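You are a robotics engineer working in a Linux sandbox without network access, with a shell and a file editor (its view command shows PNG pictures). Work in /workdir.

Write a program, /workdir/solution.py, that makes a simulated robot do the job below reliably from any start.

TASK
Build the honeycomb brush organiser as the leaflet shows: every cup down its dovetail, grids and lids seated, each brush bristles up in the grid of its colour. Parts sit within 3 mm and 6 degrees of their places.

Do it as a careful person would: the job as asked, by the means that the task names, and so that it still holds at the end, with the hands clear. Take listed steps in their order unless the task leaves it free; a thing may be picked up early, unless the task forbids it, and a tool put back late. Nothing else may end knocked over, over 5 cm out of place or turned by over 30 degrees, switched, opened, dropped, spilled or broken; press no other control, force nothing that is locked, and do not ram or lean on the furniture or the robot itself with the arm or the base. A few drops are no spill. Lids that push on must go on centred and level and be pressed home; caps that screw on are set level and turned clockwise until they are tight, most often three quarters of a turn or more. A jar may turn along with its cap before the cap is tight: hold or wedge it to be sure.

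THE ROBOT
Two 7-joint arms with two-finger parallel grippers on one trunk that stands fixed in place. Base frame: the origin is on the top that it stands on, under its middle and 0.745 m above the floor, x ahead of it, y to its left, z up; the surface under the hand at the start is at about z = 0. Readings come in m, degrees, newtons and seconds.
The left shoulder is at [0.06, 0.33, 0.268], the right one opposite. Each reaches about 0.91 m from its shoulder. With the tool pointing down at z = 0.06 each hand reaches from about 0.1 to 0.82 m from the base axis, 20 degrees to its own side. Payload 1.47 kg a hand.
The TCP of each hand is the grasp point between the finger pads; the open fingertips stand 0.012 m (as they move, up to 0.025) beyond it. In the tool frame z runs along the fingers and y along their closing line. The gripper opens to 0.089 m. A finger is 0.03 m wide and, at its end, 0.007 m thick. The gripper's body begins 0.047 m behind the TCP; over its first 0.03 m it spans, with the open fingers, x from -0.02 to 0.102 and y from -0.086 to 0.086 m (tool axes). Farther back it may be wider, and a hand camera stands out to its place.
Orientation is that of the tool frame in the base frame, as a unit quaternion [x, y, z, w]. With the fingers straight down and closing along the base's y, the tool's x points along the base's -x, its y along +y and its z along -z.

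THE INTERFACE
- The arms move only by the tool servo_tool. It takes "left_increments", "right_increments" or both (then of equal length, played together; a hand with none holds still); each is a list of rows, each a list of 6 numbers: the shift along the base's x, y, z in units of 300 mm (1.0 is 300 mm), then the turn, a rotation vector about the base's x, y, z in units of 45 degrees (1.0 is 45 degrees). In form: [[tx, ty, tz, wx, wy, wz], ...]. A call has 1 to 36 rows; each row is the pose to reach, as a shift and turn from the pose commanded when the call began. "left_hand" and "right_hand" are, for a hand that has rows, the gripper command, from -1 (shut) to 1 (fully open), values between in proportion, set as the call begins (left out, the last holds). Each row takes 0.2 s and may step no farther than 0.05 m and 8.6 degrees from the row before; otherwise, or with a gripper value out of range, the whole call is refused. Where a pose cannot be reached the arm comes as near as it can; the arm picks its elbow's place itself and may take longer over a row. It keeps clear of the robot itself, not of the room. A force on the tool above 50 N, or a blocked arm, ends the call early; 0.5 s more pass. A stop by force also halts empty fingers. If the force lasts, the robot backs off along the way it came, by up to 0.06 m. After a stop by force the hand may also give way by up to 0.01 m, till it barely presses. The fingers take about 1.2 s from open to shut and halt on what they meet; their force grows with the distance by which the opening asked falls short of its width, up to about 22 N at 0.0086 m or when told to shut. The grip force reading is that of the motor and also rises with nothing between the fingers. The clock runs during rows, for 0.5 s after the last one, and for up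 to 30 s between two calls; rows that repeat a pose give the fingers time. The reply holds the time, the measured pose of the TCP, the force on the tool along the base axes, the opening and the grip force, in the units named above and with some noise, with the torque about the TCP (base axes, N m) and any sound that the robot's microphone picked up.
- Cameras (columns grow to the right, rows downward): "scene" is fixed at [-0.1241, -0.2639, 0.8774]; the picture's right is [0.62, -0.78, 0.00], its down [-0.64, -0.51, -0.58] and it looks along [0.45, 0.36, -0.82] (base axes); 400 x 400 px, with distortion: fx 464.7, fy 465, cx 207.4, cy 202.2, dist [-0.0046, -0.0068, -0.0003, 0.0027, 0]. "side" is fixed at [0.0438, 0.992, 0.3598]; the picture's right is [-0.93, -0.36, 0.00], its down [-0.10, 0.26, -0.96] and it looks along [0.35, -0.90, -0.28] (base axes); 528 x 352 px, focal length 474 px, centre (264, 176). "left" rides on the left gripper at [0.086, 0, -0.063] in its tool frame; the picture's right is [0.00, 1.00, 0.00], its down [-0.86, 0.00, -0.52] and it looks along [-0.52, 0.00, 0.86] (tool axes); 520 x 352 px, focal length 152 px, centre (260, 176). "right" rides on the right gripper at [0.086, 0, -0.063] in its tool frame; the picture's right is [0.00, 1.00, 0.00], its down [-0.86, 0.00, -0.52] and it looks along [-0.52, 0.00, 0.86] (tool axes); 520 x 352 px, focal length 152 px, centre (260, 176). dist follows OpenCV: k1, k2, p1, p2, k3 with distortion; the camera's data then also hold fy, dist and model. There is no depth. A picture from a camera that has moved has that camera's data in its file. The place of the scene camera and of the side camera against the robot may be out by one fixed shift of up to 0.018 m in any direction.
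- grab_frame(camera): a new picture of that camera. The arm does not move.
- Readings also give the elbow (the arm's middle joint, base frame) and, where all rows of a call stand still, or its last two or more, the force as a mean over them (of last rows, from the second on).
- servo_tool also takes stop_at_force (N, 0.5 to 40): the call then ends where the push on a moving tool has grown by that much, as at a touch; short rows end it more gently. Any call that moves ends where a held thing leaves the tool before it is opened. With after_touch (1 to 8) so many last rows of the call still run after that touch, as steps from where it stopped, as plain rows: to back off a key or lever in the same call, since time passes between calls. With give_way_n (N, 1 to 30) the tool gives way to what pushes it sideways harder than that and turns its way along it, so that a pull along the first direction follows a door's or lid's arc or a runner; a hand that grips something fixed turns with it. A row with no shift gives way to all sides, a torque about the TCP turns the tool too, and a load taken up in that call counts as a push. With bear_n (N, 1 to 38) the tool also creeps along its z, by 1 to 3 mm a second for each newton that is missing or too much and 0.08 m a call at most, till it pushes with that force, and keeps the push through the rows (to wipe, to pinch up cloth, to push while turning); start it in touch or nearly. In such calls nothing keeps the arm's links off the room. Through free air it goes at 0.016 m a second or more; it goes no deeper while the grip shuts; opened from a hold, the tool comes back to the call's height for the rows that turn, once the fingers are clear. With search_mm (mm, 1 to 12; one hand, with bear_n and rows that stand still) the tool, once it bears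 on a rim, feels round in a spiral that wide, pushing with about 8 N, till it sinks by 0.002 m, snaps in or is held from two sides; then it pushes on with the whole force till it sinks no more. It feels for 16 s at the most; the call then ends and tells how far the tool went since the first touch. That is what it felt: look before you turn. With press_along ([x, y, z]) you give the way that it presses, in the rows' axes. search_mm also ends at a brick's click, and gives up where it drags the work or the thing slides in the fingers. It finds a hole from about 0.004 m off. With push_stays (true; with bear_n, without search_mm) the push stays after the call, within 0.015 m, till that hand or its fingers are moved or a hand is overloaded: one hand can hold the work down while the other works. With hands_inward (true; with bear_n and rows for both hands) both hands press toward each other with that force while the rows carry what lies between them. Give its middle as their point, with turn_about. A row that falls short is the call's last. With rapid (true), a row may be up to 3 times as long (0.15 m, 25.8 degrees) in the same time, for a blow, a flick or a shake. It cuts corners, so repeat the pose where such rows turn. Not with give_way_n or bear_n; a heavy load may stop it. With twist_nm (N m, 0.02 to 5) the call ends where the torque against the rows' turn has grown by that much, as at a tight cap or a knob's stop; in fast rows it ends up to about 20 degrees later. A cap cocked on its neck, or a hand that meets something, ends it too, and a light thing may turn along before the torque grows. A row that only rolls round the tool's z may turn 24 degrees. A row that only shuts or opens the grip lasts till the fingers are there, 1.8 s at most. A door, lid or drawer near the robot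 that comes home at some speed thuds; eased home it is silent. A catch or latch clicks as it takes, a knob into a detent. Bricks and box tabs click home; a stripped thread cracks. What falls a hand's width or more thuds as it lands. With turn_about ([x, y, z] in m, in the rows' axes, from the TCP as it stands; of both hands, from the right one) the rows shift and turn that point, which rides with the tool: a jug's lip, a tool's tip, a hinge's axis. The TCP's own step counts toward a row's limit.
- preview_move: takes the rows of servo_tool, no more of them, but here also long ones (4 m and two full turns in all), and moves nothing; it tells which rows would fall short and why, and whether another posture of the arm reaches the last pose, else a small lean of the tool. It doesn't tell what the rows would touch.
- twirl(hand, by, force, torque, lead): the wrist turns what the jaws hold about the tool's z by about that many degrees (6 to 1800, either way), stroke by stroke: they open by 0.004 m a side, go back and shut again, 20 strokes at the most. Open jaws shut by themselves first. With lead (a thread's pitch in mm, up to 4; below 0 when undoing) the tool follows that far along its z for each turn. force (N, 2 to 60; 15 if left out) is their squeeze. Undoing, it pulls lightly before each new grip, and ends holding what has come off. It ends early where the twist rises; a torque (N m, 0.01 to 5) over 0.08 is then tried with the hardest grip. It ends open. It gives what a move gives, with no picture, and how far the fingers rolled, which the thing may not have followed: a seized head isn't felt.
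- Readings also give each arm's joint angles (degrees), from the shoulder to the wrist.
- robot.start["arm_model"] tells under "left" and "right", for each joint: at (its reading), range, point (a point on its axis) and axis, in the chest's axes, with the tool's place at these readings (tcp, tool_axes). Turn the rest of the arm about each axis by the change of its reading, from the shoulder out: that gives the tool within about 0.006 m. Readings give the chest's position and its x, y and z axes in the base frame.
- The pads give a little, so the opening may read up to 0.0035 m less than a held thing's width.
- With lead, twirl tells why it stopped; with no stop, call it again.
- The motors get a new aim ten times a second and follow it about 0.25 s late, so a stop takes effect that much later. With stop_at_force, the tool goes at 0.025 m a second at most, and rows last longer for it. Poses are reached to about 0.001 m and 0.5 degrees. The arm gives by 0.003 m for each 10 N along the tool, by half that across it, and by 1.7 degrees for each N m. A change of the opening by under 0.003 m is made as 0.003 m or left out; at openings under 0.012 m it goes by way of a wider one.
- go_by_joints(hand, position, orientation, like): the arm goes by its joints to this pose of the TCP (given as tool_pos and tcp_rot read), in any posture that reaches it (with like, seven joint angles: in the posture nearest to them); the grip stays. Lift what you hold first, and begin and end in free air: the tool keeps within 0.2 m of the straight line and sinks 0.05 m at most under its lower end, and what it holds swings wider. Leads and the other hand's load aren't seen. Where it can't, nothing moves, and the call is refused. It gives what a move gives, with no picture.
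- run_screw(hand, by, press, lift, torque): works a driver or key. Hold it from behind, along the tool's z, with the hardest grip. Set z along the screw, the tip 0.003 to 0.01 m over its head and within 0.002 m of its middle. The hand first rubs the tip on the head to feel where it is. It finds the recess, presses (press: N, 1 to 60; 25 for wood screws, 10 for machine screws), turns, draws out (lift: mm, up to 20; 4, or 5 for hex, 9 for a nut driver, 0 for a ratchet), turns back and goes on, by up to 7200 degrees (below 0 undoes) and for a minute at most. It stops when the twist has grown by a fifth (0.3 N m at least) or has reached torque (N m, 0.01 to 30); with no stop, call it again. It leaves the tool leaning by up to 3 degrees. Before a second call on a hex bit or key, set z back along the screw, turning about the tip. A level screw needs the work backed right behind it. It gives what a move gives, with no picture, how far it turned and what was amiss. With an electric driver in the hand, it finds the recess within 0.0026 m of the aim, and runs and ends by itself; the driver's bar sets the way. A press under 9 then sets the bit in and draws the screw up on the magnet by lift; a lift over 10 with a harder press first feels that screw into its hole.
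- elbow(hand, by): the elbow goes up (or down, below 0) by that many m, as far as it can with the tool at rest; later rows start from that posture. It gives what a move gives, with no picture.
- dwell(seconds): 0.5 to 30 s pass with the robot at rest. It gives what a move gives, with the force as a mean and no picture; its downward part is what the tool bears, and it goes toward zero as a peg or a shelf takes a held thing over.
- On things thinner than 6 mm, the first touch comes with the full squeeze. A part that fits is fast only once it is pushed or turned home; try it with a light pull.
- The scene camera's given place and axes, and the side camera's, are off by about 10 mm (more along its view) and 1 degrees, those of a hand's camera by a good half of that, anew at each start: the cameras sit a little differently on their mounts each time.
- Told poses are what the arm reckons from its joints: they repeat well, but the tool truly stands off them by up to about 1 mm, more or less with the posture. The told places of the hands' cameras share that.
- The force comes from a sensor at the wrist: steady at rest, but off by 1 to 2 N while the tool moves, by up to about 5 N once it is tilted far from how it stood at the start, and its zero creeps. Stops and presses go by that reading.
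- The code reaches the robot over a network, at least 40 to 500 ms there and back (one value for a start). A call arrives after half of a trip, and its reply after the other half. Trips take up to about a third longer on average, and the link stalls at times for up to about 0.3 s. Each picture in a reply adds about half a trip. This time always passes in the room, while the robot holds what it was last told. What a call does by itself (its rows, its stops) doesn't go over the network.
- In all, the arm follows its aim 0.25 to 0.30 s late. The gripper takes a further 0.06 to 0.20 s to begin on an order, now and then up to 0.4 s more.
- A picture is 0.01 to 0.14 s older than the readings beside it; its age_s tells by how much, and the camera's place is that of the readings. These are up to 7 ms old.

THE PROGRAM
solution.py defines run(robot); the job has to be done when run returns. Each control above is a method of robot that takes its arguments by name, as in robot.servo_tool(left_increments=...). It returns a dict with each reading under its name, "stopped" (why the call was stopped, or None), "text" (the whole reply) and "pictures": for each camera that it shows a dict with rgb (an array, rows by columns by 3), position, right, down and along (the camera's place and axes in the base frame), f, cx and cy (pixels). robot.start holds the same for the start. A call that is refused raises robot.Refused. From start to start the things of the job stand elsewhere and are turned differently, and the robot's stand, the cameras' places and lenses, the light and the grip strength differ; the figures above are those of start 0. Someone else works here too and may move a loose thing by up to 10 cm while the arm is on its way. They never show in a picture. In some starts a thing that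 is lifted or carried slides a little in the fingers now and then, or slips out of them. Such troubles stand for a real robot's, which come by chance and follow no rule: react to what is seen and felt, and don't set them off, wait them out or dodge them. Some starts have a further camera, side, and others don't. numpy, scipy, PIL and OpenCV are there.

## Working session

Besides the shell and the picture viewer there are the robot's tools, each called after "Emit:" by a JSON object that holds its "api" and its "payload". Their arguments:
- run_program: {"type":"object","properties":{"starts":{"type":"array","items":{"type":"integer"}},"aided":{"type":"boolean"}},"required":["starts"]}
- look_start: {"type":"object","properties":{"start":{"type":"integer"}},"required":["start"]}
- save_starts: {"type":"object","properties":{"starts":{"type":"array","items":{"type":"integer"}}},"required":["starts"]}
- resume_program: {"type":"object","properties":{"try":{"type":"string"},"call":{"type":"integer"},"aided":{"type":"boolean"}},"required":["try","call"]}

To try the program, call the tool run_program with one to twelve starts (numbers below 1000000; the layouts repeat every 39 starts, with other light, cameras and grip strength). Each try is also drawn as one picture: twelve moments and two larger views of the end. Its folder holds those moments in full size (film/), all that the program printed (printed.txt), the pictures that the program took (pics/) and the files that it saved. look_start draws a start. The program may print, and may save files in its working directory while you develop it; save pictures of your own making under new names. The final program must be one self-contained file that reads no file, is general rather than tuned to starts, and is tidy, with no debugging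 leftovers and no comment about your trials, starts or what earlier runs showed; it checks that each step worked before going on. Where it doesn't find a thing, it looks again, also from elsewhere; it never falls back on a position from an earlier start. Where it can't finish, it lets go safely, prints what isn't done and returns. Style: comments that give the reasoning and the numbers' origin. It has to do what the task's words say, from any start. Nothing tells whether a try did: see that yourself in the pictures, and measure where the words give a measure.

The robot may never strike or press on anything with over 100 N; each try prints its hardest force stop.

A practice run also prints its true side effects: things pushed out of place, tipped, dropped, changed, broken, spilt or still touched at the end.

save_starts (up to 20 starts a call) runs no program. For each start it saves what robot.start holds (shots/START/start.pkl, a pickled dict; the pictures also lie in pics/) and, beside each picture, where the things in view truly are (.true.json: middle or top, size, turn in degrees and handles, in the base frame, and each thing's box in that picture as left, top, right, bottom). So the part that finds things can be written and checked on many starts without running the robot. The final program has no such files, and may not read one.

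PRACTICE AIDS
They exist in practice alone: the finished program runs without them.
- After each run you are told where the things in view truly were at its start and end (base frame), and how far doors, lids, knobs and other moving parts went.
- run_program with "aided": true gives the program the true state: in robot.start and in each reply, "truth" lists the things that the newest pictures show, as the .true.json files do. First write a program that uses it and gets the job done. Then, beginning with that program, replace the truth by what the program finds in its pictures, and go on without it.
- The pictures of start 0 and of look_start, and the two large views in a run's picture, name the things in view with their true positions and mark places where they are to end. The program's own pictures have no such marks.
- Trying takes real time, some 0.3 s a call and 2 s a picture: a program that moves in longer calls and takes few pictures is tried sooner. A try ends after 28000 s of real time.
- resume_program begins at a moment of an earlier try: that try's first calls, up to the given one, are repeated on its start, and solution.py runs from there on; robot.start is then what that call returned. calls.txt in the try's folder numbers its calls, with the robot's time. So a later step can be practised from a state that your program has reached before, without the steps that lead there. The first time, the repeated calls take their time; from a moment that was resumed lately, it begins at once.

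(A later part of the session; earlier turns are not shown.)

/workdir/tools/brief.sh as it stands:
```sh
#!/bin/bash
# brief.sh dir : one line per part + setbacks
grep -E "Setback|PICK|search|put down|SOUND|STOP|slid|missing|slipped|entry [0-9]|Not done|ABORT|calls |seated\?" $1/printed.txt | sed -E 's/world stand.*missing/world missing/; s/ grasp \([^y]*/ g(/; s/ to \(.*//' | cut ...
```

Emit:
{"api": "run_program", "payload": {"starts": [0,2,4,5,9,11], "aided": true}}

```text
start 0: the program ran to its end; ended at 766 s after 566 calls; force stops 0; side effects: none; picture: runs/020_start0/film.png
truly, at the start (base frame, m): honeycomb stand middle [0.273, 0.141, 0.036], turned -90.0 degrees; tall hexagon cup middle [0.22, 0.326, 0.051], turned -122.0 degrees; black brush grid middle [0.395, -0.012, 0.022], turned -156.0 degrees; black eye brush middle [0.365, -0.116, 0.088], turned -90.0 degrees; black eye brush middle [0.408, -0.161, 0.088], turned -90.0 degrees; black eye brush middle [0.365, -0.206, 0.088], turned -90.0 degrees; tall hexagon cup middle [0.359, 0.294, 0.05], turned -36.0 degrees; purple brush grid middle [0.317, -0.075, 0.022], turned -90.0 degrees; purple cheek brush middle [0.408, -0.116, 0.088], turned -90.0 degrees; purple cheek brush middle [0.365, -0.161, 0.088], turned -90.0 degrees; purple cheek brush middle [0.408, -0.206, 0.088], turned -90.0 degrees; medium hexagon cup middle [0.282, 0.434, 0.043], turned 4.0 degrees; hexagon lid middle [0.213, -0.001, 0.02], turned 67.0 degrees; medium hexagon cup middle [0.362, 0.446, 0.043], turned -88.0 degrees; hexagon lid middle [0.226, -0.13, 0.022], turned 59.0 degrees; low hexagon cup middle [0.239, 0.515, 0.032], turned 121.0 degrees
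truly, at the end (base frame, m): honeycomb stand middle [0.273, 0.141, 0.036], turned -90.0 degrees; tall hexagon cup middle [0.316, 0.116, 0.058], turned -30.0 degrees; black brush grid middle [0.318, 0.166, 0.109], turned 149.0 degrees; black eye brush middle [0.305, 0.166, 0.096], turned -62.0 degrees; black eye brush middle [0.324, 0.154, 0.096], turned -142.0 degrees; black eye brush middle [0.325, 0.178, 0.096], turned -63.0 degrees; tall hexagon cup middle [0.316, 0.165, 0.058], turned 29.0 degrees; purple brush grid middle [0.319, 0.115, 0.109], turned -89.0 degrees; purple cheek brush middle [0.325, 0.127, 0.096], turned -61.0 degrees; purple cheek brush middle [0.307, 0.115, 0.096], turned -47.0 degrees; purple cheek brush middle [0.325, 0.104, 0.096], turned 149.0 degrees; medium hexagon cup middle [0.273, 0.091, 0.047], turned -90.0 degrees; hexagon lid middle [0.273, 0.195, 0.087], turned 89.0 degrees; medium hexagon cup middle [0.273, 0.191, 0.047], turned 90.0 degrees; hexagon lid middle [0.228, 0.168, 0.065], turned 89.0 degrees; low hexagon cup middle [0.231, 0.116, 0.036], turned -149.0 degrees
nd 0.66 397 d(-0.1 0.3 0.0|0.0 -0.0 0.0)
739 base 0.63 60 d(0.1 0.4 0.0|-0.0 0.0 0.2)
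742 entry [0. 0. 0.] d(-0.2 0.3 -0.1|-0.0 -0.3 0.2) [ 0.4 -0.4  0.3]
744 lower (3, 0.008) d(-0.2 0.2 83.0|-0.2 -0.1 0.1) [ 0.4 -0.2  0. ]
748 lower (5,) d(0.3 0.3 3.1|0.0 -0.2 0.0) [ 0.2 -0.3  0.1]
752 stand 0.67 352 d(0.2 0.1 0.0|-0.0 -0.0 -0.1)
752 seated? black brush 0.65 25 d(0.5 0.2 1.5|0.9 -0.2 0.1)
752 travel left (0.274 0.141 0.226 y-126 t175) [45, -37, 0, 150, -5, 68, 101] 1
754 travel left (0.274 0.141 0.226 y-156 t175) [45, -39, 0, 152, -5, 66, 71] 1
756 travel left (0.274 0.142 0.226 y124 t175) [40, -42, 0, 154, 2, 64, -17] 1
758 travel left (0.274 0.142 0.226 y44 t175) [38, -37, 0, 150, 5, 68, -101] 1
761 stand 0.66 1847 d(-0.9 -0.8 -0.0|0.0 0.0 0.0)
761 seated? purple brush 0.65 61 d(-0.1 1.0 1.4|0.5 0.1 -0.1)
761 seated? purple brush 0.68 59 d(-0.2 1.8 2.1|0.4 -0.3 -0.0)
761 seated? purple brush 0.67 56 d(-0.6 0.7 2.1|-0.1 0.2 0.0)
761 seated? black brush 0.66 68 d(-0.5 -1.7 1.2|-0.2 -0.1 0.0)
761 seated? black brush 0.59 51 d(1.4 -0.3 2.1|0.1 -1.7 0.0)
761 seated? black brush 0.62 47 d(-0.6 -1.0 1.5|-0.2 0.1 -0.2)
761 seated? purple grid 0.72 187 d(0.8 -1.0 -0.0|0.1 1.2 0.9)
761 seated? black grid 0.71 183 d(0.3 -0.7 -1.1|0.4 0.4 -0.9)
761 seated? lid 0.80 146 d(-0.1 0.7 -0.4|0.3 -1.0 -1.4)
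761 seated? lid 0.80 151 d(0.5 0.1 -0.1|0.8 -0.3 0.3)
761 seated? lid 0.77 132 d(1.0 -0.1 -0.5|0.2 -2.0 0.7)
761 seated? lid 0.66 135 d(0.5 -0.0 -0.4|0.3 0.5 1.3)
761 seated? low 0.73 47 d(1.0 -1.2 1.4|-0.2 1.8 2.1)
761 rail after [2, -1, -2, -2, -5, 0]
761 seated? low 0.70 56 d(1.0 0.6 1.7|0.4 0.4 -0.2)
761 rail after [2, 0, -3, -3, -4, 0]
761 seated? medium 0.77 64 d(0.3 0.6 1.4|0.6 -0.4 -0.7)
761 rail after [1, 0, -3, 1, 0, 0]
761 seated? medium 0.74 63 d(-0.1 -0.8 0.6|-1.1 0.3 0.7)
761 rail after [2, 0, -1, 2, 1, 0]
761 seated? tall 0.78 53 d(-0.7 -0.7 -0.6|-0.9 0.3 -1.4)
761 rail after [0, 0, -2, -1, -2, 0]
761 seated? tall 0.76 76 d(0.8 -0.1 0.6|-0.7 0.4 0.6)
761 rail after [1, 0, 0, 2, -3, 0]
761 travel left (0.205 0.777 0.300 y-146 t180) [-72, -2, 0, 107, 0, 75, 0] 2
Done: all 18 parts are in their places.
VERDICT ta 0.2,0 t0 y0 | ta 0.9,0 t0 y-1 | me 0.2,0 t0 y0 | me 0.2,0 t0 y0 | lo 49.9,-0 t0 y61 | lo 1.1,-0 t0 y1 | li 1.0,1 t0 y-1 | li 53.5,1 t0 y-1 | li 91.7,-22 t0 y-1 | li 1.1,0 t0 y-1 | bg 1.7,1 t0 y-1 | pg 0.5,1 t0 y1 | bb 2.5,0 t0 y0 | bb 0.9,0 t0 y0 | bb 1.6,0 t0 y0 | pb 0.9,0 t1 y0 | pb 1.2,0 t0 y0 | pb 1.4,0 t0 y0
calls 566 sim 766.0 real 914 cpu 55

start 2: the program ran to its end; ended at 814 s after 553 calls; force stops 0; side effects: none; picture: runs/020_start2/film.png
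truly, at the start (base frame, m): honeycomb stand middle [0.28, 0.212, 0.036], turned 173.0 degrees; tall hexagon cup middle [0.294, 0.383, 0.054], turned -64.0 degrees; black brush grid middle [0.4, 0.007, 0.022], turned 156.0 degrees; black eye brush middle [0.365, -0.066, 0.088], turned -90.0 degrees; black eye brush middle [0.408, -0.111, 0.088], turned -90.0 degrees; black eye brush middle [0.365, -0.156, 0.088], turned -90.0 degrees; tall hexagon cup middle [0.398, 0.371, 0.054], turned -147.0 degrees; purple brush grid middle [0.301, -0.006, 0.022], turned 0.0 degrees; purple cheek brush middle [0.408, -0.066, 0.088], turned -90.0 degrees; purple cheek brush middle [0.365, -0.111, 0.088], turned -90.0 degrees; purple cheek brush middle [0.408, -0.156, 0.088], turned -90.0 degrees; medium hexagon cup middle [0.273, 0.464, 0.043], turned 3.0 degrees; hexagon lid middle [0.219, 0.015, 0.022], turned 4.0 degrees; medium hexagon cup middle [0.409, 0.504, 0.043], turned -36.0 degrees; hexagon lid middle [0.25, -0.075, 0.022], turned -90.0 degrees; low hexagon cup middle [0.282, 0.581, 0.032], turned -81.0 degrees
truly, at the end (base frame, m): honeycomb stand middle [0.28, 0.212, 0.036], turned 173.0 degrees; tall hexagon cup middle [0.329, 0.207, 0.058], turned -6.0 degrees; black brush grid middle [0.312, 0.254, 0.109], turned 173.0 degrees; black eye brush middle [0.3, 0.248, 0.096], turned -58.0 degrees; black eye brush middle [0.313, 0.266, 0.096], turned -68.0 degrees; black eye brush middle [0.323, 0.246, 0.096], turned -33.0 degrees; tall hexagon cup middle [0.31, 0.252, 0.058], turned 53.0 degrees; purple brush grid middle [0.332, 0.207, 0.109], turned 54.0 degrees; purple cheek brush middle [0.343, 0.198, 0.096], turned 173.0 degrees; purple cheek brush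 middle [0.32, 0.201, 0.096], turned -49.0 degrees; purple cheek brush middle [0.334, 0.22, 0.096], turned -65.0 degrees; medium hexagon cup middle [0.299, 0.167, 0.047], turned -67.0 degrees; hexagon lid middle [0.258, 0.26, 0.087], turned 55.0 degrees; medium hexagon cup middle [0.259, 0.258, 0.047], turned 115.0 degrees; hexagon lid middle [0.228, 0.218, 0.065], turned -66.0 degrees; low hexagon cup middle [0.231, 0.218, 0.036], turned 173.0 degrees
d 0.59 383 d(0.3 -0.1 0.0|0.0 -0.0 -0.1)
784 base 0.61 58 d(-0.2 -0.2 -0.0|0.0 -0.0 0.2)
787 entry [0. 0. 0.] d(0.1 -0.1 0.2|-0.2 0.0 0.4) [ 0.8 -0.9  0.5]
790 lower (3, 0.008) d(0.0 -0.3 82.8|-0.2 0.0 0.4) [ 0.6 -1.   0.2]
794 lower (5,) d(-0.2 -0.1 3.5|-0.3 0.1 0.3) [ 0.6 -1.1  1.3]
798 stand 0.56 343 d(0.2 0.2 0.0|0.0 -0.0 -0.0)
798 seated? black brush 0.58 26 d(-0.1 -0.4 1.0|0.7 0.0 0.4)
798 travel left (0.289 0.208 0.226 y-113 t175) [32, -43, 0, 153, -5, 71, 101] 2
802 travel left (0.289 0.208 0.226 y-143 t175) [32, -46, 0, 155, -5, 69, 71] 1
803 travel left (0.289 0.208 0.226 y137 t175) [27, -49, 0, 157, 2, 67, -17] 1
806 travel left (0.289 0.208 0.226 y57 t175) [24, -43, 0, 153, 5, 71, -101] 1
809 stand 0.62 1821 d(-0.3 -0.7 -0.0|0.0 -0.0 0.2)
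809 seated? purple brush 0.49 64 d(-1.2 -0.3 1.7|-2.0 1.9 0.0)
809 seated? purple brush 0.46 46 d(1.2 -0.2 -1.8|-0.0 -2.0 0.3)
809 seated? purple brush 0.69 59 d(-0.8 -1.6 2.0|0.8 0.6 0.0)
809 seated? black brush 0.60 62 d(0.6 0.2 1.8|0.3 -1.3 -0.3)
809 seated? black brush 0.63 52 d(-0.1 -0.6 2.1|-1.0 -0.9 0.0)
809 seated? black brush 0.53 59 d(2.6 -0.6 2.4|-0.7 -3.1 -0.3)
809 seated? purple grid 0.66 177 d(0.9 0.3 -0.3|2.0 -0.8 -0.6)
809 seated? black grid 0.62 191 d(0.9 -0.6 -1.2|0.3 0.6 -0.3)
809 seated? lid 0.75 141 d(-0.7 -0.2 -0.7|0.8 0.4 1.2)
809 seated? lid 0.72 147 d(-0.7 0.4 -0.2|0.3 0.2 0.1)
809 seated? lid 0.76 132 d(0.2 0.2 -0.5|-0.1 -1.7 0.4)
809 seated? lid 0.70 130 d(-0.0 -0.0 -0.9|-0.0 0.1 0.8)
809 seated? low 0.70 54 d(1.1 -0.2 1.8|0.2 -0.8 1.7)
809 rail after [3, 0, -3, -2, -4, 0]
809 seated? low 0.77 54 d(1.3 0.3 1.9|-1.1 -1.5 -0.2)
809 rail after [1, 0, -1, -3, -3, 0]
809 seated? medium 0.74 57 d(-0.0 0.1 1.2|0.2 -1.3 -0.3)
809 rail after [2, 0, 0, 0, 0, 0]
809 seated? medium 0.70 64 d(-0.8 0.3 1.4|-0.6 -0.4 0.1)
809 rail after [0, 0, 0, -2, -1, 0]
809 seated? tall 0.73 64 d(0.8 -0.0 1.0|0.2 -0.4 -0.5)
809 rail after [0, 0, -1, -1, 0, 0]
809 seated? tall 0.74 94 d(0.1 0.3 1.8|0.1 0.3 0.8)
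809 rail after [1, 0, -1, 0, -2, 0]
809 travel left (0.205 0.777 0.300 y-146 t180) [-72, -2, 0, 107, 0, 75, 0] 1
Done: all 18 parts are in their places.
VERDICT ta 1.2,0 t0 y1 | ta 0.2,0 t0 y0 | me 1.0,0 t0 y0 | me 1.5,0 t0 y2 | lo 0.4,-0 t0 y0 | lo 49.6,-0 t0 y-60 | li 0.7,1 t0 y1 | li 52.3,1 t0 y1 | li 91.0,-22 t0 y1 | li 1.5,0 t0 y2 | bg 0.3,1 t0 y0 | pg 1.5,1 t0 y1 | bb 0.8,0 t0 y0 | bb 1.3,0 t0 y0 | bb 1.2,0 t0 y0 | pb 0.3,0 t2 y0 | pb 1.4,0 t0 y0 | pb 0.7,0 t5 y0
calls 553 sim 813.7 real 964 cpu 54

start 4: the program ran to its end; ended at 253 s after 127 calls; force stops 0; side effects: none; picture: runs/020_start4/film.png
truly, at the start (base frame, m): honeycomb stand middle [0.201, 0.187, 0.036], turned 173.0 degrees; tall hexagon cup middle [0.225, 0.357, 0.046], turned -91.0 degrees; black brush grid middle [0.382, 0.156, 0.014], turned 12.0 degrees; black eye brush middle [0.365, -0.066, 0.088], turned -90.0 degrees; black eye brush middle [0.408, -0.111, 0.088], turned -90.0 degrees; black eye brush middle [0.365, -0.156, 0.088], turned -90.0 degrees; tall hexagon cup middle [0.409, 0.308, 0.024], turned -173.0 degrees; purple brush grid middle [0.317, -0.025, 0.022], turned -90.0 degrees; purple cheek brush middle [0.408, -0.066, 0.088], turned -90.0 degrees; purple cheek brush middle [0.365, -0.111, 0.088], turned -90.0 degrees; purple cheek brush middle [0.408, -0.156, 0.088], turned -90.0 degrees; medium hexagon cup middle [0.228, 0.471, 0.04], turned -170.0 degrees; hexagon lid middle [0.157, 0.03, 0.014], turned 31.0 degrees; medium hexagon cup middle [0.409, 0.519, 0.043], turned 130.0 degrees; hexagon lid middle [0.25, -0.075, 0.022], turned -90.0 degrees; low hexagon cup middle [0.309, 0.589, 0.032], turned -29.0 degrees
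truly, at the end (base frame, m): honeycomb stand middle [0.201, 0.187, 0.036], turned 173.0 degrees; tall hexagon cup middle [0.225, 0.357, 0.046], turned -91.0 degrees; black brush grid middle [0.382, 0.156, 0.014], turned 12.0 degrees; black eye brush middle [0.365, -0.066, 0.088], turned -90.0 degrees; black eye brush middle [0.408, -0.111, 0.088], turned -90.0 degrees; black eye brush middle [0.365, -0.156, 0.088], turned -90.0 degrees; tall hexagon cup middle [0.409, 0.308, 0.024], turned -173.0 degrees; purple brush grid middle [0.317, -0.025, 0.022], turned -90.0 degrees; purple cheek brush middle [0.408, -0.066, 0.088], turned -90.0 degrees; purple cheek brush middle [0.365, -0.111, 0.088], turned -90.0 degrees; purple cheek brush middle [0.408, -0.156, 0.088], turned -90.0 degrees; medium hexagon cup middle [0.228, 0.471, 0.04], turned -170.0 degrees; hexagon lid middle [0.157, 0.03, 0.014], turned 31.0 degrees; medium hexagon cup middle [0.409, 0.519, 0.043], turned 130.0 degrees; hexagon lid middle [0.25, -0.075, 0.022], turned -90.0 degrees; low hexagon cup middle [0.309, 0.589, 0.032], turned -29.0 degrees
) [-72, -2, 0, 107, 0, 75, 0] 2
138 travel right (0.272 -0.297 0.217 y71 t165) [21, -46, 0, 155, -12, 81, 133] 1
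142 travel right (0.412 -0.213 0.217 y88 t165) [26, -13, 0, 132, -14, 69, 124] 1
146 travel right (0.273 -0.138 0.217 y69 t165) [47, -24, 0, 140, -6, 77, 159] 1
149 travel right (0.437 -0.059 0.217 y66 t165) [39, 10, 0, 105, -7, 79, 155] 1
152 travel right (0.248 0.027 0.217 y92 t165) [66, -1, 0, 119, -7, 76, 156] 1
155 travel right (0.370 0.094 0.217 y127 t165) [60, 15, 0, 99, -15, 72, 118] 1
Setback: the right camera does not see the stand well enough.
159 travel right (0.205 -0.777 0.300 y-2 t180) [-72, -2, 0, 107, 0, 75, 0] 3
167 travel left (0.386 0.058 0.217 y-111 t165) [47, -3, 0, 122, -15, 68, 122] 2
174 travel left (0.222 0.139 0.217 y-114 t165) [61, -37, 0, 151, -12, 76, 130] 1
176 travel left (0.412 0.213 0.217 y-88 t165) [26, -13, 0, 132, -14, 69, 124] 1
180 travel left (0.272 0.297 0.217 y-71 t165) [21, -46, 0, 155, -12, 80, 133] 1
183 travel left (0.441 0.381 0.217 y-63 t165) [0, -10, 0, 130, -14, 68, 124] 1
186 travel left (0.305 0.482 0.217 y-35 t165) [-22, -29, 0, 146, -13, 73, 128] 1
189 travel left (0.379 0.659 0.217 y118 t165) [-52, 3, 0, 115, 15, 69, -121] 1
196 travel left (0.242 0.746 0.217 y96 t165) [-70, 8, 0, 107, 7, 78, -155] 1
198 travel left (0.185 0.134 0.213 y-106 t170) [64, -43, 0, 154, -7, 76, 140] 2
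209 travel left (0.165 0.190 0.210 y174 t155) [36, -43, 0, 155, 12, 90, 28] 1
213 travel left (0.197 0.222 0.212 y12 t180) [38, -68, 0, 165, 0, 82, -48] 1
216 travel left (0.214 0.190 0.210 y14 t155) [70, -68, 0, 170, -26, 77, -90] 1
219 calibrated left 6 0.82 (0.201 0.187 0.000 y52 t0) d(-1.9 -9.0 -7.8|-0.5 0.1 0.5)
219 travel left (0.205 0.777 0.300 y-146 t180) [-72, -2, 0, 107, 0, 75, 0] 2
226 travel right (0.423 -0.275 0.217 y78 t165) [16, -14, 0, 133, -14, 69, 124] 1
231 travel right (0.238 -0.194 0.217 y100 t165) [49, -43, 0, 154, -12, 79, 132] 1
234 travel right (0.395 -0.115 0.217 y103 t165) [40, -8, 0, 127, -14, 68, 123] 1
237 travel right (0.207 -0.049 0.217 y130 t165) [71, -23, 0, 141, -14, 71, 126] 1
240 travel right (0.375 0.037 0.217 y122 t165) [56, 8, 0, 109, -15, 70, 120] 1
243 travel right (0.196 0.099 0.217 y144 t165) [79, 2, 0, 117, -15, 69, 121] 1
Setback: the right camera does not see the stand well enough.
246 travel right (0.205 -0.777 0.300 y-2 t180) [-72, -2, 0, 107, 0, 75, 0] 2
Not done: nothing is built, as the stand or the leaflet was not found.
VERDICT 
calls 127 sim 252.4 real 249 cpu 7

start 5: the program ran to its end; ended at 1394 s after 941 calls; force stops 0; side effects: none; picture: runs/020_start5/film.png
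truly, at the start (base frame, m): honeycomb stand middle [0.346, 0.193, 0.036], turned 57.0 degrees; tall hexagon cup middle [0.345, 0.377, 0.054], turned 114.0 degrees; black brush grid middle [0.385, 0.0, 0.022], turned -90.0 degrees; black eye brush middle [0.365, -0.066, 0.088], turned -90.0 degrees; black eye brush middle [0.408, -0.111, 0.088], turned -90.0 degrees; black eye brush middle [0.365, -0.156, 0.088], turned -90.0 degrees; tall hexagon cup middle [0.455, 0.39, 0.05], turned 121.0 degrees; purple brush grid middle [0.317, -0.025, 0.022], turned -90.0 degrees; purple cheek brush middle [0.408, -0.066, 0.088], turned -90.0 degrees; purple cheek brush middle [0.365, -0.111, 0.088], turned -90.0 degrees; purple cheek brush middle [0.408, -0.156, 0.088], turned -90.0 degrees; medium hexagon cup middle [0.236, 0.476, 0.043], turned -90.0 degrees; hexagon lid middle [0.235, 0.014, 0.022], turned 101.0 degrees; medium hexagon cup middle [0.449, 0.504, 0.039], turned 116.0 degrees; hexagon lid middle [0.25, -0.075, 0.022], turned -90.0 degrees; low hexagon cup middle [0.211, 0.59, 0.03], turned -104.0 degrees
truly, at the end (base frame, m): honeycomb stand middle [0.346, 0.193, 0.036], turned 57.0 degrees; tall hexagon cup middle [0.373, 0.235, 0.058], turned 58.0 degrees; black brush grid middle [0.375, 0.239, 0.109], turned -62.0 degrees; black eye brush middle [0.386, 0.232, 0.096], turned 23.0 degrees; black eye brush middle [0.376, 0.252, 0.096], turned -62.0 degrees; black eye brush middle [0.363, 0.233, 0.096], turned -48.0 degrees; tall hexagon cup middle [0.396, 0.192, 0.058], turned -1.0 degrees; purple brush grid middle [0.401, 0.191, 0.109], turned -61.0 degrees; purple cheek brush middle [0.389, 0.185, 0.096], turned 40.0 degrees; purple cheek brush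 middle [0.401, 0.204, 0.096], turned 89.0 degrees; purple cheek brush middle [0.412, 0.185, 0.096], turned 29.0 degrees; medium hexagon cup middle [0.324, 0.238, 0.047], turned 116.0 degrees; hexagon lid middle [0.293, 0.195, 0.065], turned 118.0 degrees; medium hexagon cup middle [0.369, 0.149, 0.047], turned -62.0 degrees; hexagon lid middle [0.319, 0.149, 0.065], turned -61.0 degrees; low hexagon cup middle [0.296, 0.195, 0.036], turned 178.0 degrees
0); lid(0.293 0.195 0.051 y-62 t0); lid(0.323 0.241 0.073 y-63 t0); black brush(0.376 0.253 0.015 y-62 t0) missing ['purple brush']
Setback: no purple brush is in sight.
1330 travel left (0.300 0.224 0.228 y42 t165) [13, -35, 0, 148, 13, 77, -129] 1
1340 travel left (0.434 0.322 0.228 y69 t165) [-7, -13, 0, 130, 14, 70, -123] 1
1343 travel left (0.258 0.406 0.221 y83 t165) [-34, -46, 0, 155, 11, 81, -133] 1
1345 travel left (0.405 0.487 0.221 y94 t165) [-32, -12, 0, 130, 14, 69, -124] 1
1348 travel left (0.265 0.565 0.221 y77 t165) [-53, -19, 0, 136, 6, 77, -159] 1
1351 travel left (0.381 0.640 0.221 y116 t165) [-51, 1, 0, 117, 15, 69, -121] 1
1353 travel left (0.199 0.703 0.221 y140 t165) [-77, -8, 0, 127, 14, 69, -123] 1
1356 travel left (0.368 0.792 0.221 y130 t165) [-62, 21, 0, 91, 14, 75, -117] 1
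1358 travel left (0.205 0.777 0.300 y-146 t180) [-72, -2, 0, 107, 0, 75, 0] 1
1363 travel right (0.245 -0.213 0.217 y95 t165) [45, -45, 0, 155, -12, 80, 133] 2
1368 travel right (0.398 -0.134 0.217 y100 t165) [37, -9, 0, 129, -14, 68, 123] 1
1370 travel right (0.209 -0.067 0.217 y128 t165) [70, -26, 0, 143, -13, 72, 127] 1
1372 travel right (0.377 0.018 0.217 y120 t165) [54, 5, 0, 112, -15, 69, 120] 1
1374 travel right (0.197 0.080 0.217 y143 t165) [78, -2, 0, 120, -15, 68, 122] 1
1377 travel right (0.365 0.170 0.217 y132 t165) [64, 28, 0, 82, -14, 77, 116] 1
1380 world stand(0.347 0.193 0.000 y-63 t0); leaflet(0.523 0.127 0.001 y2 t30); black brush(0.389 0.233 0.015 y-62 t0); black brush(0.367 0.233 0.015 y-62 t0); purple brush(0.385 0.187 0.015 y-61 t0); purple brush(0.399 0.203 0.015 y-61 t0); rack(0.388 -0.110 0.000 y1 t0); tall(0.400 0.192 0.012 y178 t0)[13, 0, -3, -5, -11, -15]; tall(0.374 0.238 0.012 y-123 t0)[18, -4, 0, -5, -9, -13]; low(0.319 0.148 0.012 y58 t0)[21, -14, -8, -4, -7, -9]; low(0.293 0.195 0.012 y-3 t0)[22, -9, -10, -14, -15, -17]; medium(0.371 0.146 0.012 y117 t0)[16, 2, 2, -8, -13, -11]; medium(0.322 0.241 0.012 y-63 t0)[20, -5, -6, -8, -12, -7]; purple grid(0.400 0.191 0.095 y-62 t0); black grid(0.375 0.239 0.095 y-62 t0); lid(0.371 0.146 0.073 y-62 t0); lid(0.320 0.148 0.051 y-61 t0); lid(0.293 0.195 0.051 y-62 t0); lid(0.323 0.241 0.073 y-63 t0); black brush(0.376 0.253 0.015 y-62 t0) missing ['purple brush']
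Setback: no purple brush is in sight.
1380 travel right (0.205 -0.777 0.300 y-2 t180) [-72, -2, 0, 107, 0, 75, 0] 3
Not done: these parts are not in their places: purple brush.
DEV ABORT
calls 940 sim 1394.3 real 1572 cpu 121

start 9: the program ran to its end; ended at 1474 s after 980 calls; force stops 0; side effects: none; picture: runs/020_start9/film.png
truly, at the start (base frame, m): honeycomb stand middle [0.211, 0.188, 0.036], turned -170.0 degrees; tall hexagon cup middle [0.223, 0.385, 0.054], turned -79.0 degrees; black brush grid middle [0.37, 0.008, 0.022], turned -27.0 degrees; black eye brush middle [0.365, -0.066, 0.088], turned -90.0 degrees; black eye brush middle [0.408, -0.111, 0.088], turned -90.0 degrees; black eye brush middle [0.365, -0.156, 0.088], turned -90.0 degrees; tall hexagon cup middle [0.476, 0.406, 0.043], turned -101.0 degrees; purple brush grid middle [0.37, 0.158, 0.014], turned 110.0 degrees; purple cheek brush middle [0.408, -0.066, 0.088], turned -90.0 degrees; purple cheek brush middle [0.365, -0.111, 0.088], turned -90.0 degrees; purple cheek brush middle [0.408, -0.156, 0.088], turned -90.0 degrees; medium hexagon cup middle [0.278, 0.475, 0.043], turned -96.0 degrees; hexagon lid middle [0.211, 0.016, 0.02], turned 119.0 degrees; medium hexagon cup middle [0.366, 0.484, 0.043], turned -177.0 degrees; hexagon lid middle [0.25, -0.075, 0.022], turned -90.0 degrees; low hexagon cup middle [0.238, 0.583, 0.032], turned 12.0 degrees
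truly, at the end (base frame, m): honeycomb stand middle [0.211, 0.188, 0.036], turned -170.0 degrees; tall hexagon cup middle [0.259, 0.196, 0.058], turned 11.0 degrees; black brush grid middle [0.262, 0.197, 0.109], turned 11.0 degrees; black eye brush middle [0.25, 0.201, 0.096], turned -48.0 degrees; black eye brush middle [0.272, 0.206, 0.096], turned -110.0 degrees; black eye brush middle [0.265, 0.183, 0.096], turned -47.0 degrees; tall hexagon cup middle [0.244, 0.15, 0.058], turned -48.0 degrees; purple brush grid middle [0.245, 0.148, 0.109], turned 131.0 degrees; purple cheek brush middle [0.247, 0.135, 0.096], turned 15.0 degrees; purple cheek brush middle [0.233, 0.152, 0.096], turned -80.0 degrees; purple cheek brush middle [0.255, 0.156, 0.096], turned -58.0 degrees; medium hexagon cup middle [0.228, 0.235, 0.047], turned 71.0 degrees; hexagon lid middle [0.159, 0.178, 0.065], turned 129.0 degrees; medium hexagon cup middle [0.195, 0.141, 0.047], turned -109.0 degrees; hexagon lid middle [0.229, 0.239, 0.087], turned -49.0 degrees; low hexagon cup middle [0.38, 0.25, 0.024], turned -45.0 degrees
ail [120, -86, -25, -17, -70, -22]
1442 down d(0.6 -0.3 0.2|-0.3 0.1 0.0) [ 0.7 -0.1 -0.2]
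1444 grip 0.0511 [ 1.  -0.2 -0.3]
1447 put down low (0.382 0.248 0.000 y135 t0)
1447 travel left (0.382 0.247 0.249 y-179 t180) [14, -28, 0, 140, 0, 68, 119] 1
1448   free 0.68 > 0.71 81 d(0.4 0.7 -1.8|-0.1 -0.4 0.1)
1448 held low d(-0.6 0.5 -1.2|-0.0 -0.6 0.1) TRUE(0.5 0.2 -1.1 t0/0.8)
1458 sight low 0.66 55 like 1.00 d(-0.4 -0.2 -0.7|-0.1 -0.4 -0.2)
1458 rail [121, -88, -26, -19, -71, -22]
1458 travel left (0.249 0.151 0.223 y-78 t175) [46, -39, 0, 151, -3, 73, 148] 1
1460 travel left (0.249 0.151 0.223 y-158 t175) [47, -46, 0, 156, -5, 68, 71] 1
1462 travel left (0.249 0.152 0.223 y122 t175) [42, -49, 0, 158, 2, 66, -17] 1
1465 travel left (0.249 0.152 0.223 y42 t175) [39, -43, 0, 154, 5, 70, -101] 1
1468 stand 0.68 1628 d(0.1 0.1 0.0|0.0 -0.0 0.0)
1468 seated? purple brush 0.55 57 d(-0.4 -0.3 1.2|-0.0 -0.2 -0.5)
1468 seated? purple brush 0.62 68 d(-0.5 -0.9 0.8|-0.6 0.2 -0.5)
1468 seated? purple brush 0.65 65 d(0.6 -1.4 1.4|1.1 -0.7 -0.6)
1468 seated? black brush 0.65 65 d(-1.7 -0.8 1.2|2.0 -1.2 0.0)
1468 seated? black brush 0.49 53 d(0.1 1.3 -2.3|-3.3 0.3 0.0)
1468 seated? black brush 0.61 71 d(1.0 -0.1 1.6|0.2 -0.5 0.0)
1468 seated? purple grid 0.72 196 d(-0.3 -0.5 -0.4|0.6 0.2 0.2)
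1468 seated? black grid 0.70 174 d(0.5 -0.4 -0.9|1.1 -1.4 -0.6)
1468 seated? lid 0.75 135 d(0.3 0.3 -0.0|-1.0 -0.9 0.4)
1468 seated? lid 0.79 140 d(0.2 0.6 -0.4|-1.3 -1.5 -0.5)
1468 seated? lid 0.76 117 d(0.2 0.2 0.4|-1.0 -1.1 -1.5)
1468 seated? low 0.76 44 d(0.5 0.3 1.0|0.2 0.3 -0.1)
1468 rail after [0, -2, -1, -3, -2, 0]
1468 seated? medium 0.75 84 d(0.7 0.4 2.6|-0.1 0.2 0.6)
1468 rail after [3, 0, -1, 0, -1, 0]
1468 seated? medium 0.75 61 d(0.5 0.3 1.7|0.2 0.3 1.9)
1468 rail after [0, 0, 0, -1, -4, 0]
1468 seated? tall 0.72 55 d(-0.7 -1.1 0.8|-0.3 0.0 0.2)
1468 rail after [2, 0, -3, 1, -3, 0]
1468 seated? tall 0.74 76 d(0.5 0.2 1.1|-0.4 -0.3 1.3)
1468 rail after [1, 0, 1, -2, -2, 0]
1468 travel left (0.205 0.777 0.300 y-146 t180) [-72, -2, 0, 107, 0, 75, 0] 2
Not done: these parts are not in their places: low, lid.
VERDICT ta 1.0,0 t0 y2 | ta 1.2,0 t0 y1 | me 1.1,0 t0 y1 | me 0.2,0 t0 y1 | lo 202.4,-12 t0 y-175 | lo 229.2,-12 t0 y125 | li 53.6,1 t0 y-1 | li 0.8,1 t0 y-1 | li 52.2,-22 t0 y-1 | li 1.3,0 t0 y1 | bg 1.1,1 t0 y1 | pg 0.5,1 t0 y1 | bb 1.3,0 t0 y0 | bb 1.2,0 t5 y0 | bb 1.0,0 t4 y0 | pb 0.5,0 t2 y0 | pb 0.1,0 t0 y0 | pb 0.3,0 t0 y0
calls 979 sim 1473.5 real 1740 cpu 161

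start 11: the program ran to its end; ended at 1168 s after 657 calls; force stops 0; side effects: none; picture: runs/020_start11/film.png
truly, at the start (base frame, m): honeycomb stand middle [0.322, 0.224, 0.036], turned -18.0 degrees; tall hexagon cup middle [0.23, 0.359, 0.024], turned -166.0 degrees; black brush grid middle [0.385, 0.05, 0.022], turned -90.0 degrees; black eye brush middle [0.365, -0.016, 0.088], turned -90.0 degrees; black eye brush middle [0.408, -0.061, 0.088], turned -90.0 degrees; black eye brush middle [0.365, -0.106, 0.088], turned -90.0 degrees; tall hexagon cup middle [0.413, 0.447, 0.054], turned -10.0 degrees; purple brush grid middle [0.317, 0.025, 0.022], turned -90.0 degrees; purple cheek brush middle [0.408, -0.016, 0.088], turned -90.0 degrees; purple cheek brush middle [0.365, -0.061, 0.088], turned -90.0 degrees; purple cheek brush middle [0.408, -0.106, 0.088], turned -90.0 degrees; medium hexagon cup middle [0.433, 0.625, 0.041], turned -24.0 degrees; hexagon lid middle [0.25, 0.055, 0.022], turned -90.0 degrees; medium hexagon cup middle [0.373, 0.538, 0.043], turned -175.0 degrees; hexagon lid middle [0.25, -0.025, 0.022], turned -90.0 degrees; low hexagon cup middle [0.216, 0.627, 0.032], turned 82.0 degrees
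truly, at the end (base frame, m): honeycomb stand middle [0.322, 0.224, 0.036], turned -18.0 degrees; tall hexagon cup middle [0.39, 0.379, 0.027], turned -45.0 degrees; black brush grid middle [0.362, 0.26, 0.109], turned -77.0 degrees; black eye brush middle [0.35, 0.257, 0.096], turned -38.0 degrees; black eye brush middle [0.372, 0.25, 0.096], turned 42.0 degrees; black eye brush middle [0.366, 0.272, 0.096], turned 88.0 degrees; tall hexagon cup middle [0.36, 0.257, 0.058], turned 42.0 degrees; purple brush grid middle [0.317, 0.025, 0.022], turned -90.0 degrees; purple cheek brush middle [0.408, -0.016, 0.088], turned -90.0 degrees; purple cheek brush middle [0.365, -0.06, 0.088], turned -90.0 degrees; purple cheek brush middle [0.408, -0.106, 0.088], turned -90.0 degrees; medium hexagon cup middle [0.332, 0.175, 0.047], turned -78.0 degrees; hexagon lid middle [0.283, 0.189, 0.065], turned 101.0 degrees; medium hexagon cup middle [0.313, 0.273, 0.047], turned 100.0 degrees; hexagon lid middle [0.313, 0.277, 0.087], turned -20.0 degrees; low hexagon cup middle [0.285, 0.191, 0.036], turned -139.0 degrees
[-12, -28, 0, 144, 5, 63, -75] 1
1128 world stand(0.323 0.225 0.000 y-79 t0); leaflet(0.503 0.224 0.000 y8 t29); black brush(0.352 0.257 0.015 y-78 t0); black brush(0.370 0.274 0.015 y-78 t0); black brush(0.370 0.253 0.015 y-78 t0); purple brush(0.408 -0.106 0.009 y10 t1); purple brush(0.409 -0.016 0.008 y-0 t0); purple brush(0.366 -0.061 0.009 y-1 t0); rack(0.387 -0.061 0.000 y0 t0); tall(0.363 0.261 0.012 y-137 t0)[17, -11, -11, -8, -2, -5]; low(0.273 0.242 0.012 y-19 t0)[38, -7, -13, -6, -10, -19]; low(0.284 0.190 0.012 y41 t0)[25, -7, -3, -2, -10, -14]; medium(0.314 0.277 0.012 y-79 t0)[25, -6, -6, -1, -6, -6]; medium(0.334 0.173 0.012 y101 t0)[23, -15, -5, 0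, 1, -10]; black grid(0.363 0.260 0.095 y-77 t0); lid(0.274 0.242 0.051 y-78 t0); lid(0.334 0.173 0.073 y-78 t0); lid(0.285 0.190 0.051 y-79 t0); lid(0.313 0.277 0.073 y-80 t0); purple grid(0.318 0.026 0.009 y30 t1); tall(0.424 0.411 0.026 y106 t91)[30, -3, -6, -3, -14, -18] missing []
Setback: no grasp fits a tall.
1128 travel left (0.390 0.380 0.226 y119 t175) [-12, -28, 0, 144, 5, 63, -75] 1
1158 travel left (0.390 0.380 0.226 y149 t175) [-11, -30, 0, 146, 4, 60, -44] 1
1159 travel left (0.390 0.380 0.226 y-131 t175) [-7, -30, 0, 146, -4, 60, 44] 1
1162 travel left (0.390 0.380 0.226 y-51 t175) [-6, -24, 0, 140, -5, 67, 125] 1
1165 world stand(0.323 0.225 0.000 y-79 t0); leaflet(0.503 0.224 0.000 y8 t29); black brush(0.352 0.257 0.015 y-78 t0); black brush(0.370 0.274 0.015 y-78 t0); black brush(0.370 0.253 0.015 y-78 t0); purple brush(0.408 -0.106 0.009 y10 t1); purple brush(0.409 -0.016 0.008 y-0 t0); purple brush(0.366 -0.061 0.009 y-1 t0); rack(0.387 -0.061 0.000 y0 t0); tall(0.363 0.261 0.012 y-137 t0)[17, -11, -11, -8, -2, -5]; low(0.273 0.242 0.012 y-19 t0)[38, -7, -13, -6, -10, -19]; low(0.284 0.190 0.012 y41 t0)[25, -7, -3, -2, -10, -14]; medium(0.314 0.277 0.012 y-79 t0)[25, -6, -6, -1, -6, -6]; medium(0.334 0.173 0.012 y101 t0)[23, -15, -5, 0, 1, -10]; black grid(0.363 0.260 0.095 y-77 t0); lid(0.274 0.242 0.051 y-78 t0); lid(0.334 0.173 0.073 y-78 t0); lid(0.285 0.190 0.051 y-79 t0); lid(0.313 0.277 0.073 y-80 t0); purple grid(0.318 0.026 0.009 y30 t1); tall(0.424 0.411 0.026 y106 t91)[30, -3, -6, -3, -14, -18] missing []
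Setback: no grasp fits a tall.
1165 travel left (0.205 0.777 0.300 y-146 t180) [-72, -2, 0, 107, 0, 75, 0] 1
Not done: these parts are not in their places: tall, purple grid, purple brush, purple brush, purple brush.
DEV ABORT
calls 657 sim 1168.2 real 1460 cpu 371
```

```bash
cd /workdir && for s in 5 9; do echo "=== $s"; tools/brief.sh runs/020_start$s 110 | grep -v "seated?" ; done
```

```text
=== 5
64 world missing ['black brush']
95 world missing []
95 PICK tall (0.344 0.381 0.007 y-65 t1) left g(y30 t0) cost 0.0 0.0 0.0 
130 PICK tall (0.443 0.393 0.005 y-59 t13) left g(y-30 t45) cost 0.5 0.0 1.1 
181 PICK medium (0.237 0.473 0.009 y91 t0) left g(y30 t0) cost 0.0 0.7 0.8 
224 PICK medium (0.440 0.506 0.006 y-64 t13) left g(y-30 t30) cost 0.3 0.0 0.8 
275 PICK low (0.217 0.586 0.007 y76 t15) left g(y30 t0) cost 0.0 0.1 1.2 
309 PICK low (0.337 0.552 0.008 y179 t1) left g(y-30 t0) cost 0.3 0.0 0.8 
339 PICK lid (0.235 0.013 0.008 y41 t3) left g(y-30 t0) cost 0.0 0.0 0.5 
373 PICK purple grid (0.317 -0.025 0.009 y30 t0) left g(y0 t0) cost 0.0 0.5 0.3 
390 slid
404 PICK black grid (0.385 0.001 0.008 y30 t0) left g(y-30 t0) cost 0.0 0.2 0.3 
446 PICK lid (0.251 -0.075 0.008 y30 t1) left g(y-90 t0) cost 0.0 0.0 0.3 
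477 PICK lid (0.212 -0.179 0.004 y-159 t15) left g(y180 t15) cost 0.5 0.0 0.3 
495 slid
510 PICK lid (0.313 -0.134 0.007 y91 t1) left g(y120 t15) cost 0.5 0.0 0.3 
531 slid
545 PICK black brush (0.365 -0.065 0.008 y0 t0) left g(y180 t35) cost 0.0 0.0 0.1 
566   brush slide 1.4 tip None
567   brush slide 1.4 tip 0.5
570   brush slide 1.1 tip None
585 PICK purple brush (0.409 -0.065 0.009 y-0 t0) left g(y90 t35) cost 0.0 0.0 0.8 
601   brush slide 1.6 tip 2.2
603   brush slide 1.7 tip -0.0
606   brush slide 1.4 tip None
Setback: the purple brush does not go down into its place.
622   brush slide 1.7 tip 0.2
624   brush slide 1.5 tip None
Setback: the purple brush does not go down into its place.
638   brush slide 1.7 tip 0.7
641   brush slide 1.5 tip 15.7
642   brush slide 2.3 tip None
644   brush slide -0.4 tip None
Setback: the purple brush does not find its way in.
674   brush slide -0.2 tip -27.5
675   brush slide -0.2 tip -0.5
Setback: the purple brush or its place has shifted.
678 put down purple brush (0.109 0.030 0.008 y90 t90)
684   brush slide -0.5 tip -1.3
693 PICK purple brush (0.366 -0.110 0.008 y0 t1) left g(y90 t35) cost 0.0 0.0 0.8 
712   brush slide 1.8 tip 3.2
714   brush slide 2.2 tip -2.0
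715   brush slide -0.1 tip -0.0
718   brush slide -0.4 tip None
Setback: the purple brush does not go down into its place.
   SOUND 517 heard: thud
734   brush slide -0.1 tip -1.5
737   brush slide -0.2 tip None
Setback: the purple brush does not go down into its place.
754   brush slide -0.2 tip -1.3
756   brush slide 0.0 tip None
771 PICK purple brush (0.408 -0.155 0.008 y0 t0) left g(y180 t35) cost 0.0 0.3 0.0 
786   brush slide 1.4 tip None
788   brush slide 1.4 tip 1.2
791   brush slide 1.4 tip None
806 PICK purple brush (0.108 0.030 0.015 y89 t90) left g(y90 t60) cost 1.5 0.0 0.8 
823   brush slide 1.2 tip None
825   brush slide 1.4 tip None
826   brush slide 1.2 tip None
828   brush slide 1.4 tip 7.7
829   brush slide 1.6 tip -0.0
833   brush slide 1.8 tip None
834   brush slide 1.8 tip None
848 PICK black brush (0.366 -0.155 0.008 y-0 t1) left g(y165 t35) cost 0.0 0.0 0.4 
864   brush slide 0.6 tip -0.8
866   brush slide 1.1 tip None
879 PICK black brush (0.406 -0.109 0.009 y-1 t1) left g(y60 t35) cost 0.0 0.0 0.0 
895   brush slide 0.9 tip None
896   brush slide 1.1 tip 1.2
900   brush slide 0.9 tip None
934 world missing ['purple brush']
976 world missing ['purple brush']
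Setback: no purple brush is in sight.
1030 world missing ['purple brush']
Setback: no purple brush is in sight.
1076 world missing ['purple brush']
Setback: no purple brush is in sight.
1128 world missing ['purple brush']
Setback: no purple brush is in sight.
1172 world missing ['purple brush']
Setback: no purple brush is in sight.
1228 world missing ['purple brush']
Setback: no purple brush is in sight.
1277 world missing ['purple brush']
Setback: no purple brush is in sight.
1330 world missing ['purple brush']
Setback: no purple brush is in sight.
1380 world missing ['purple brush']
Setback: no purple brush is in sight.
Not done: these parts are not in their places: purple brush.
DEV ABORT
calls 940 sim 1394.3 real 1572 cpu 121
=== 9
61 world missing []
106 PICK tall (0.223 0.382 0.008 y101 t0) left g(y30 t30) cost 0.3 0.2 0.0 
145 PICK tall (0.436 0.400 0.021 y64 t59) left g(y150 t60) cost 1.0 0.1 0.8 
187 PICK medium (0.277 0.472 0.008 y84 t0) left g(y30 t15) cost 0.2 0.6 1.0 F
229 PICK medium (0.363 0.484 0.008 y3 t0) left g(y-30 t0) cost 0.0 0.0 1.4 
273 PICK low (0.381 0.573 0.007 y-137 t0) left g(y-30 t0) cost 0.0 0.6 1.5 F
310 PICK low (0.241 0.583 0.008 y-169 t1) left g(y-30 t0) cost 0.0 0.0 0.0 
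328 put down low (0.362 0.288 0.000 y135 t0)
339 PICK low (0.362 0.289 0.001 y135 t0) left g(y-30 t0) cost 0.0 0.0 0.0 
353 put down low (0.362 0.288 0.000 y135 t0)
362 PICK low (0.362 0.288 0.000 y135 t0) left g(y-30 t0) cost 0.0 0.0 0.0 
376 put down low (0.362 0.288 0.000 y135 t0)
385 PICK low (0.362 0.288 0.000 y135 t0) left g(y-30 t0) cost 0.0 0.0 0.0 
399 put down low (0.362 0.288 0.000 y135 t0)
409 PICK low (0.362 0.287 0.000 y135 t1) left g(y-30 t0) cost 0.0 0.0 0.0 
422 put down low (0.362 0.288 0.000 y135 t0)
423 slid
432 PICK low (0.361 0.289 0.002 y134 t1) left g(y-30 t0) cost 0.0 0.0 0.0 
445 put down low (0.362 0.288 0.000 y135 t0)
455 PICK low (0.361 0.288 0.000 y135 t0) left g(y-30 t0) cost 0.0 0.0 0.0 
469 put down low (0.362 0.288 0.000 y135 t0)
478 PICK low (0.361 0.288 0.000 y136 t1) left g(y-30 t0) cost 0.0 0.0 0.0 
492 put down low (0.362 0.288 0.000 y135 t0)
503 PICK low (0.362 0.288 0.000 y135 t0) left g(y-30 t0) cost 0.0 0.0 0.0 
516 put down low (0.362 0.288 0.000 y135 t0)
526 PICK lid (0.216 0.016 0.007 y121 t21) left g(y180 t15) cost 0.5 0.0 0.7 
558 PICK lid (0.250 -0.076 0.007 y30 t2) left g(y-120 t15) cost 0.5 0.0 0.4 
Setback: the lid is not where it was.
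585 world missing []
585 PICK lid (0.276 -0.015 0.007 y32 t2) right g(y-120 t15) cost 0.5 0.0 0.3 
606 slid
620 PICK lid (0.250 -0.156 0.008 y-30 t1) right g(y0 t0) cost 0.0 0.4 0.3 
637 slid
651 PICK black grid (0.370 0.008 0.007 y-146 t1) right g(y120 t0) cost 0.0 0.0 0.3 
684 PICK purple grid (0.370 0.158 -0.001 y110 t1) right g(y-60 t0) cost 0.0 0.0 0.3 
700 slid
712 PICK black brush (0.366 -0.066 0.008 y-1 t0) right g(y180 t35) cost 0.0 0.0 0.4 
732   brush slide 0.1 tip None
733   brush slide -0.1 tip None
734   brush slide 0.1 tip -1.0
737   brush slide 0.1 tip None
750 PICK black brush (0.365 -0.156 0.010 y13 t0) right g(y-105 t35) cost 0.0 0.0 0.0 
769   brush slide 0.1 tip -0.5
773   brush slide -0.1 tip None
788 PICK purple brush (0.408 -0.157 0.010 y-8 t0) right g(y-60 t35) cost 0.0 0.0 0.7 
805   brush slide 1.1 tip None
807   brush slide 0.8 tip None
809   brush slide 0.8 tip None
810   brush slide 0.8 tip 0.7
813   brush slide -0.8 tip None
828 PICK purple brush (0.366 -0.111 0.010 y-0 t0) left g(y180 t35) cost 0.0 0.0 0.6 
855   brush slide -0.7 tip -3.3
856   brush slide -1.1 tip -0.0
859   brush slide -1.1 tip None
872 PICK purple brush (0.409 -0.067 0.007 y-2 t1) left g(y180 t35) cost 0.0 0.0 0.7 
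888   brush slide 0.7 tip -1.0
890   brush slide 0.7 tip None
904 PICK black brush (0.408 -0.112 0.011 y1 t1) left g(y60 t35) cost 0.0 0.0 0.2 
919   brush slide -0.5 tip -4.5
920   brush slide -0.9 tip 0.2
924   brush slide -0.9 tip None
947 PICK low (0.360 0.289 0.002 y135 t1) left g(y-30 t0) cost 0.0 0.0 0.4 
968 put down low (0.382 0.248 0.000 y135 t0)
980 PICK low (0.383 0.247 0.001 y135 t0) left g(y-30 t0) cost 0.0 0.0 0.4 
995 put down low (0.382 0.248 0.000 y135 t0)
1006 PICK low (0.381 0.248 0.001 y136 t0) left g(y-30 t0) cost 0.0 0.0 0.4 
1022 put down low (0.382 0.248 0.000 y135 t0)
1033 PICK low (0.382 0.247 0.001 y135 t0) left g(y-30 t0) cost 0.0 0.0 0.4 
   STOP 711 servo_tool stopped in row 10 (left hand): the held thing left the tool; the commanded pose is now 
   SOUND 711 heard: thud
Setback: the left hand was stopped on its way.
The part has slipped out of the fingers.
1058 world missing []
1058 PICK low (0.404 0.302 -0.000 y163 t1) left g(y-30 t0) cost 0.0 0.0 0.4 
1078 put down low (0.382 0.248 0.000 y135 t0)
1090 PICK low (0.382 0.247 0.000 y135 t0) left g(y-30 t0) cost 0.0 0.0 0.4 
1106 put down low (0.382 0.248 0.000 y135 t0)
1117 PICK low (0.381 0.248 0.001 y135 t0) left g(y-30 t0) cost 0.0 0.0 0.4 
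1132 put down low (0.382 0.248 0.000 y135 t0)
1143 PICK low (0.382 0.247 0.001 y135 t0) left g(y-30 t0) cost 0.0 0.0 0.4 
1160 put down low (0.382 0.248 0.000 y135 t0)
1172 PICK low (0.383 0.248 0.001 y135 t0) left g(y-30 t0) cost 0.0 0.0 0.4 
1188 put down low (0.382 0.248 0.000 y135 t0)
1209 PICK low (0.381 0.248 0.001 y135 t0) left g(y-30 t0) cost 0.0 0.0 0.0 
1230 put down low (0.382 0.248 0.000 y135 t0)
1241 PICK low (0.382 0.247 0.001 y135 t0) left g(y-30 t0) cost 0.0 0.0 0.0 
1257 put down low (0.382 0.248 0.000 y135 t0)
1258 slid
1268 PICK low (0.381 0.249 0.004 y135 t1) left g(y-30 t0) cost 0.0 0.0 0.0 
1284 put down low (0.382 0.248 0.000 y135 t0)
1296 PICK low (0.382 0.247 0.001 y135 t0) left g(y-30 t0) cost 0.0 0.0 0.0 
1311 put down low (0.382 0.248 0.000 y135 t0)
1322 PICK low (0.381 0.247 0.001 y135 t0) left g(y-30 t0) cost 0.0 0.0 0.0 
1338 put down low (0.382 0.248 0.000 y135 t0)
1349 PICK low (0.383 0.247 0.001 y135 t0) left g(y-30 t0) cost 0.0 0.0 0.0 
1365 put down low (0.382 0.248 0.000 y135 t0)
1376 PICK low (0.382 0.247 0.001 y135 t0) left g(y-30 t0) cost 0.0 0.0 0.0 
1392 put down low (0.382 0.248 0.000 y135 t0)
1404 PICK low (0.382 0.248 0.001 y135 t0) left g(y-30 t0) cost 0.0 0.0 0.0 
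1419 put down low (0.382 0.248 0.000 y135 t0)
1430 PICK low (0.382 0.248 0.001 y135 t1) left g(y-30 t0) cost 0.0 0.0 0.0 
1447 put down low (0.382 0.248 0.000 y135 t0)
Not done: these parts are not in their places: low, lid.
calls 979 sim 1473.5 real 1740 cpu 161
```

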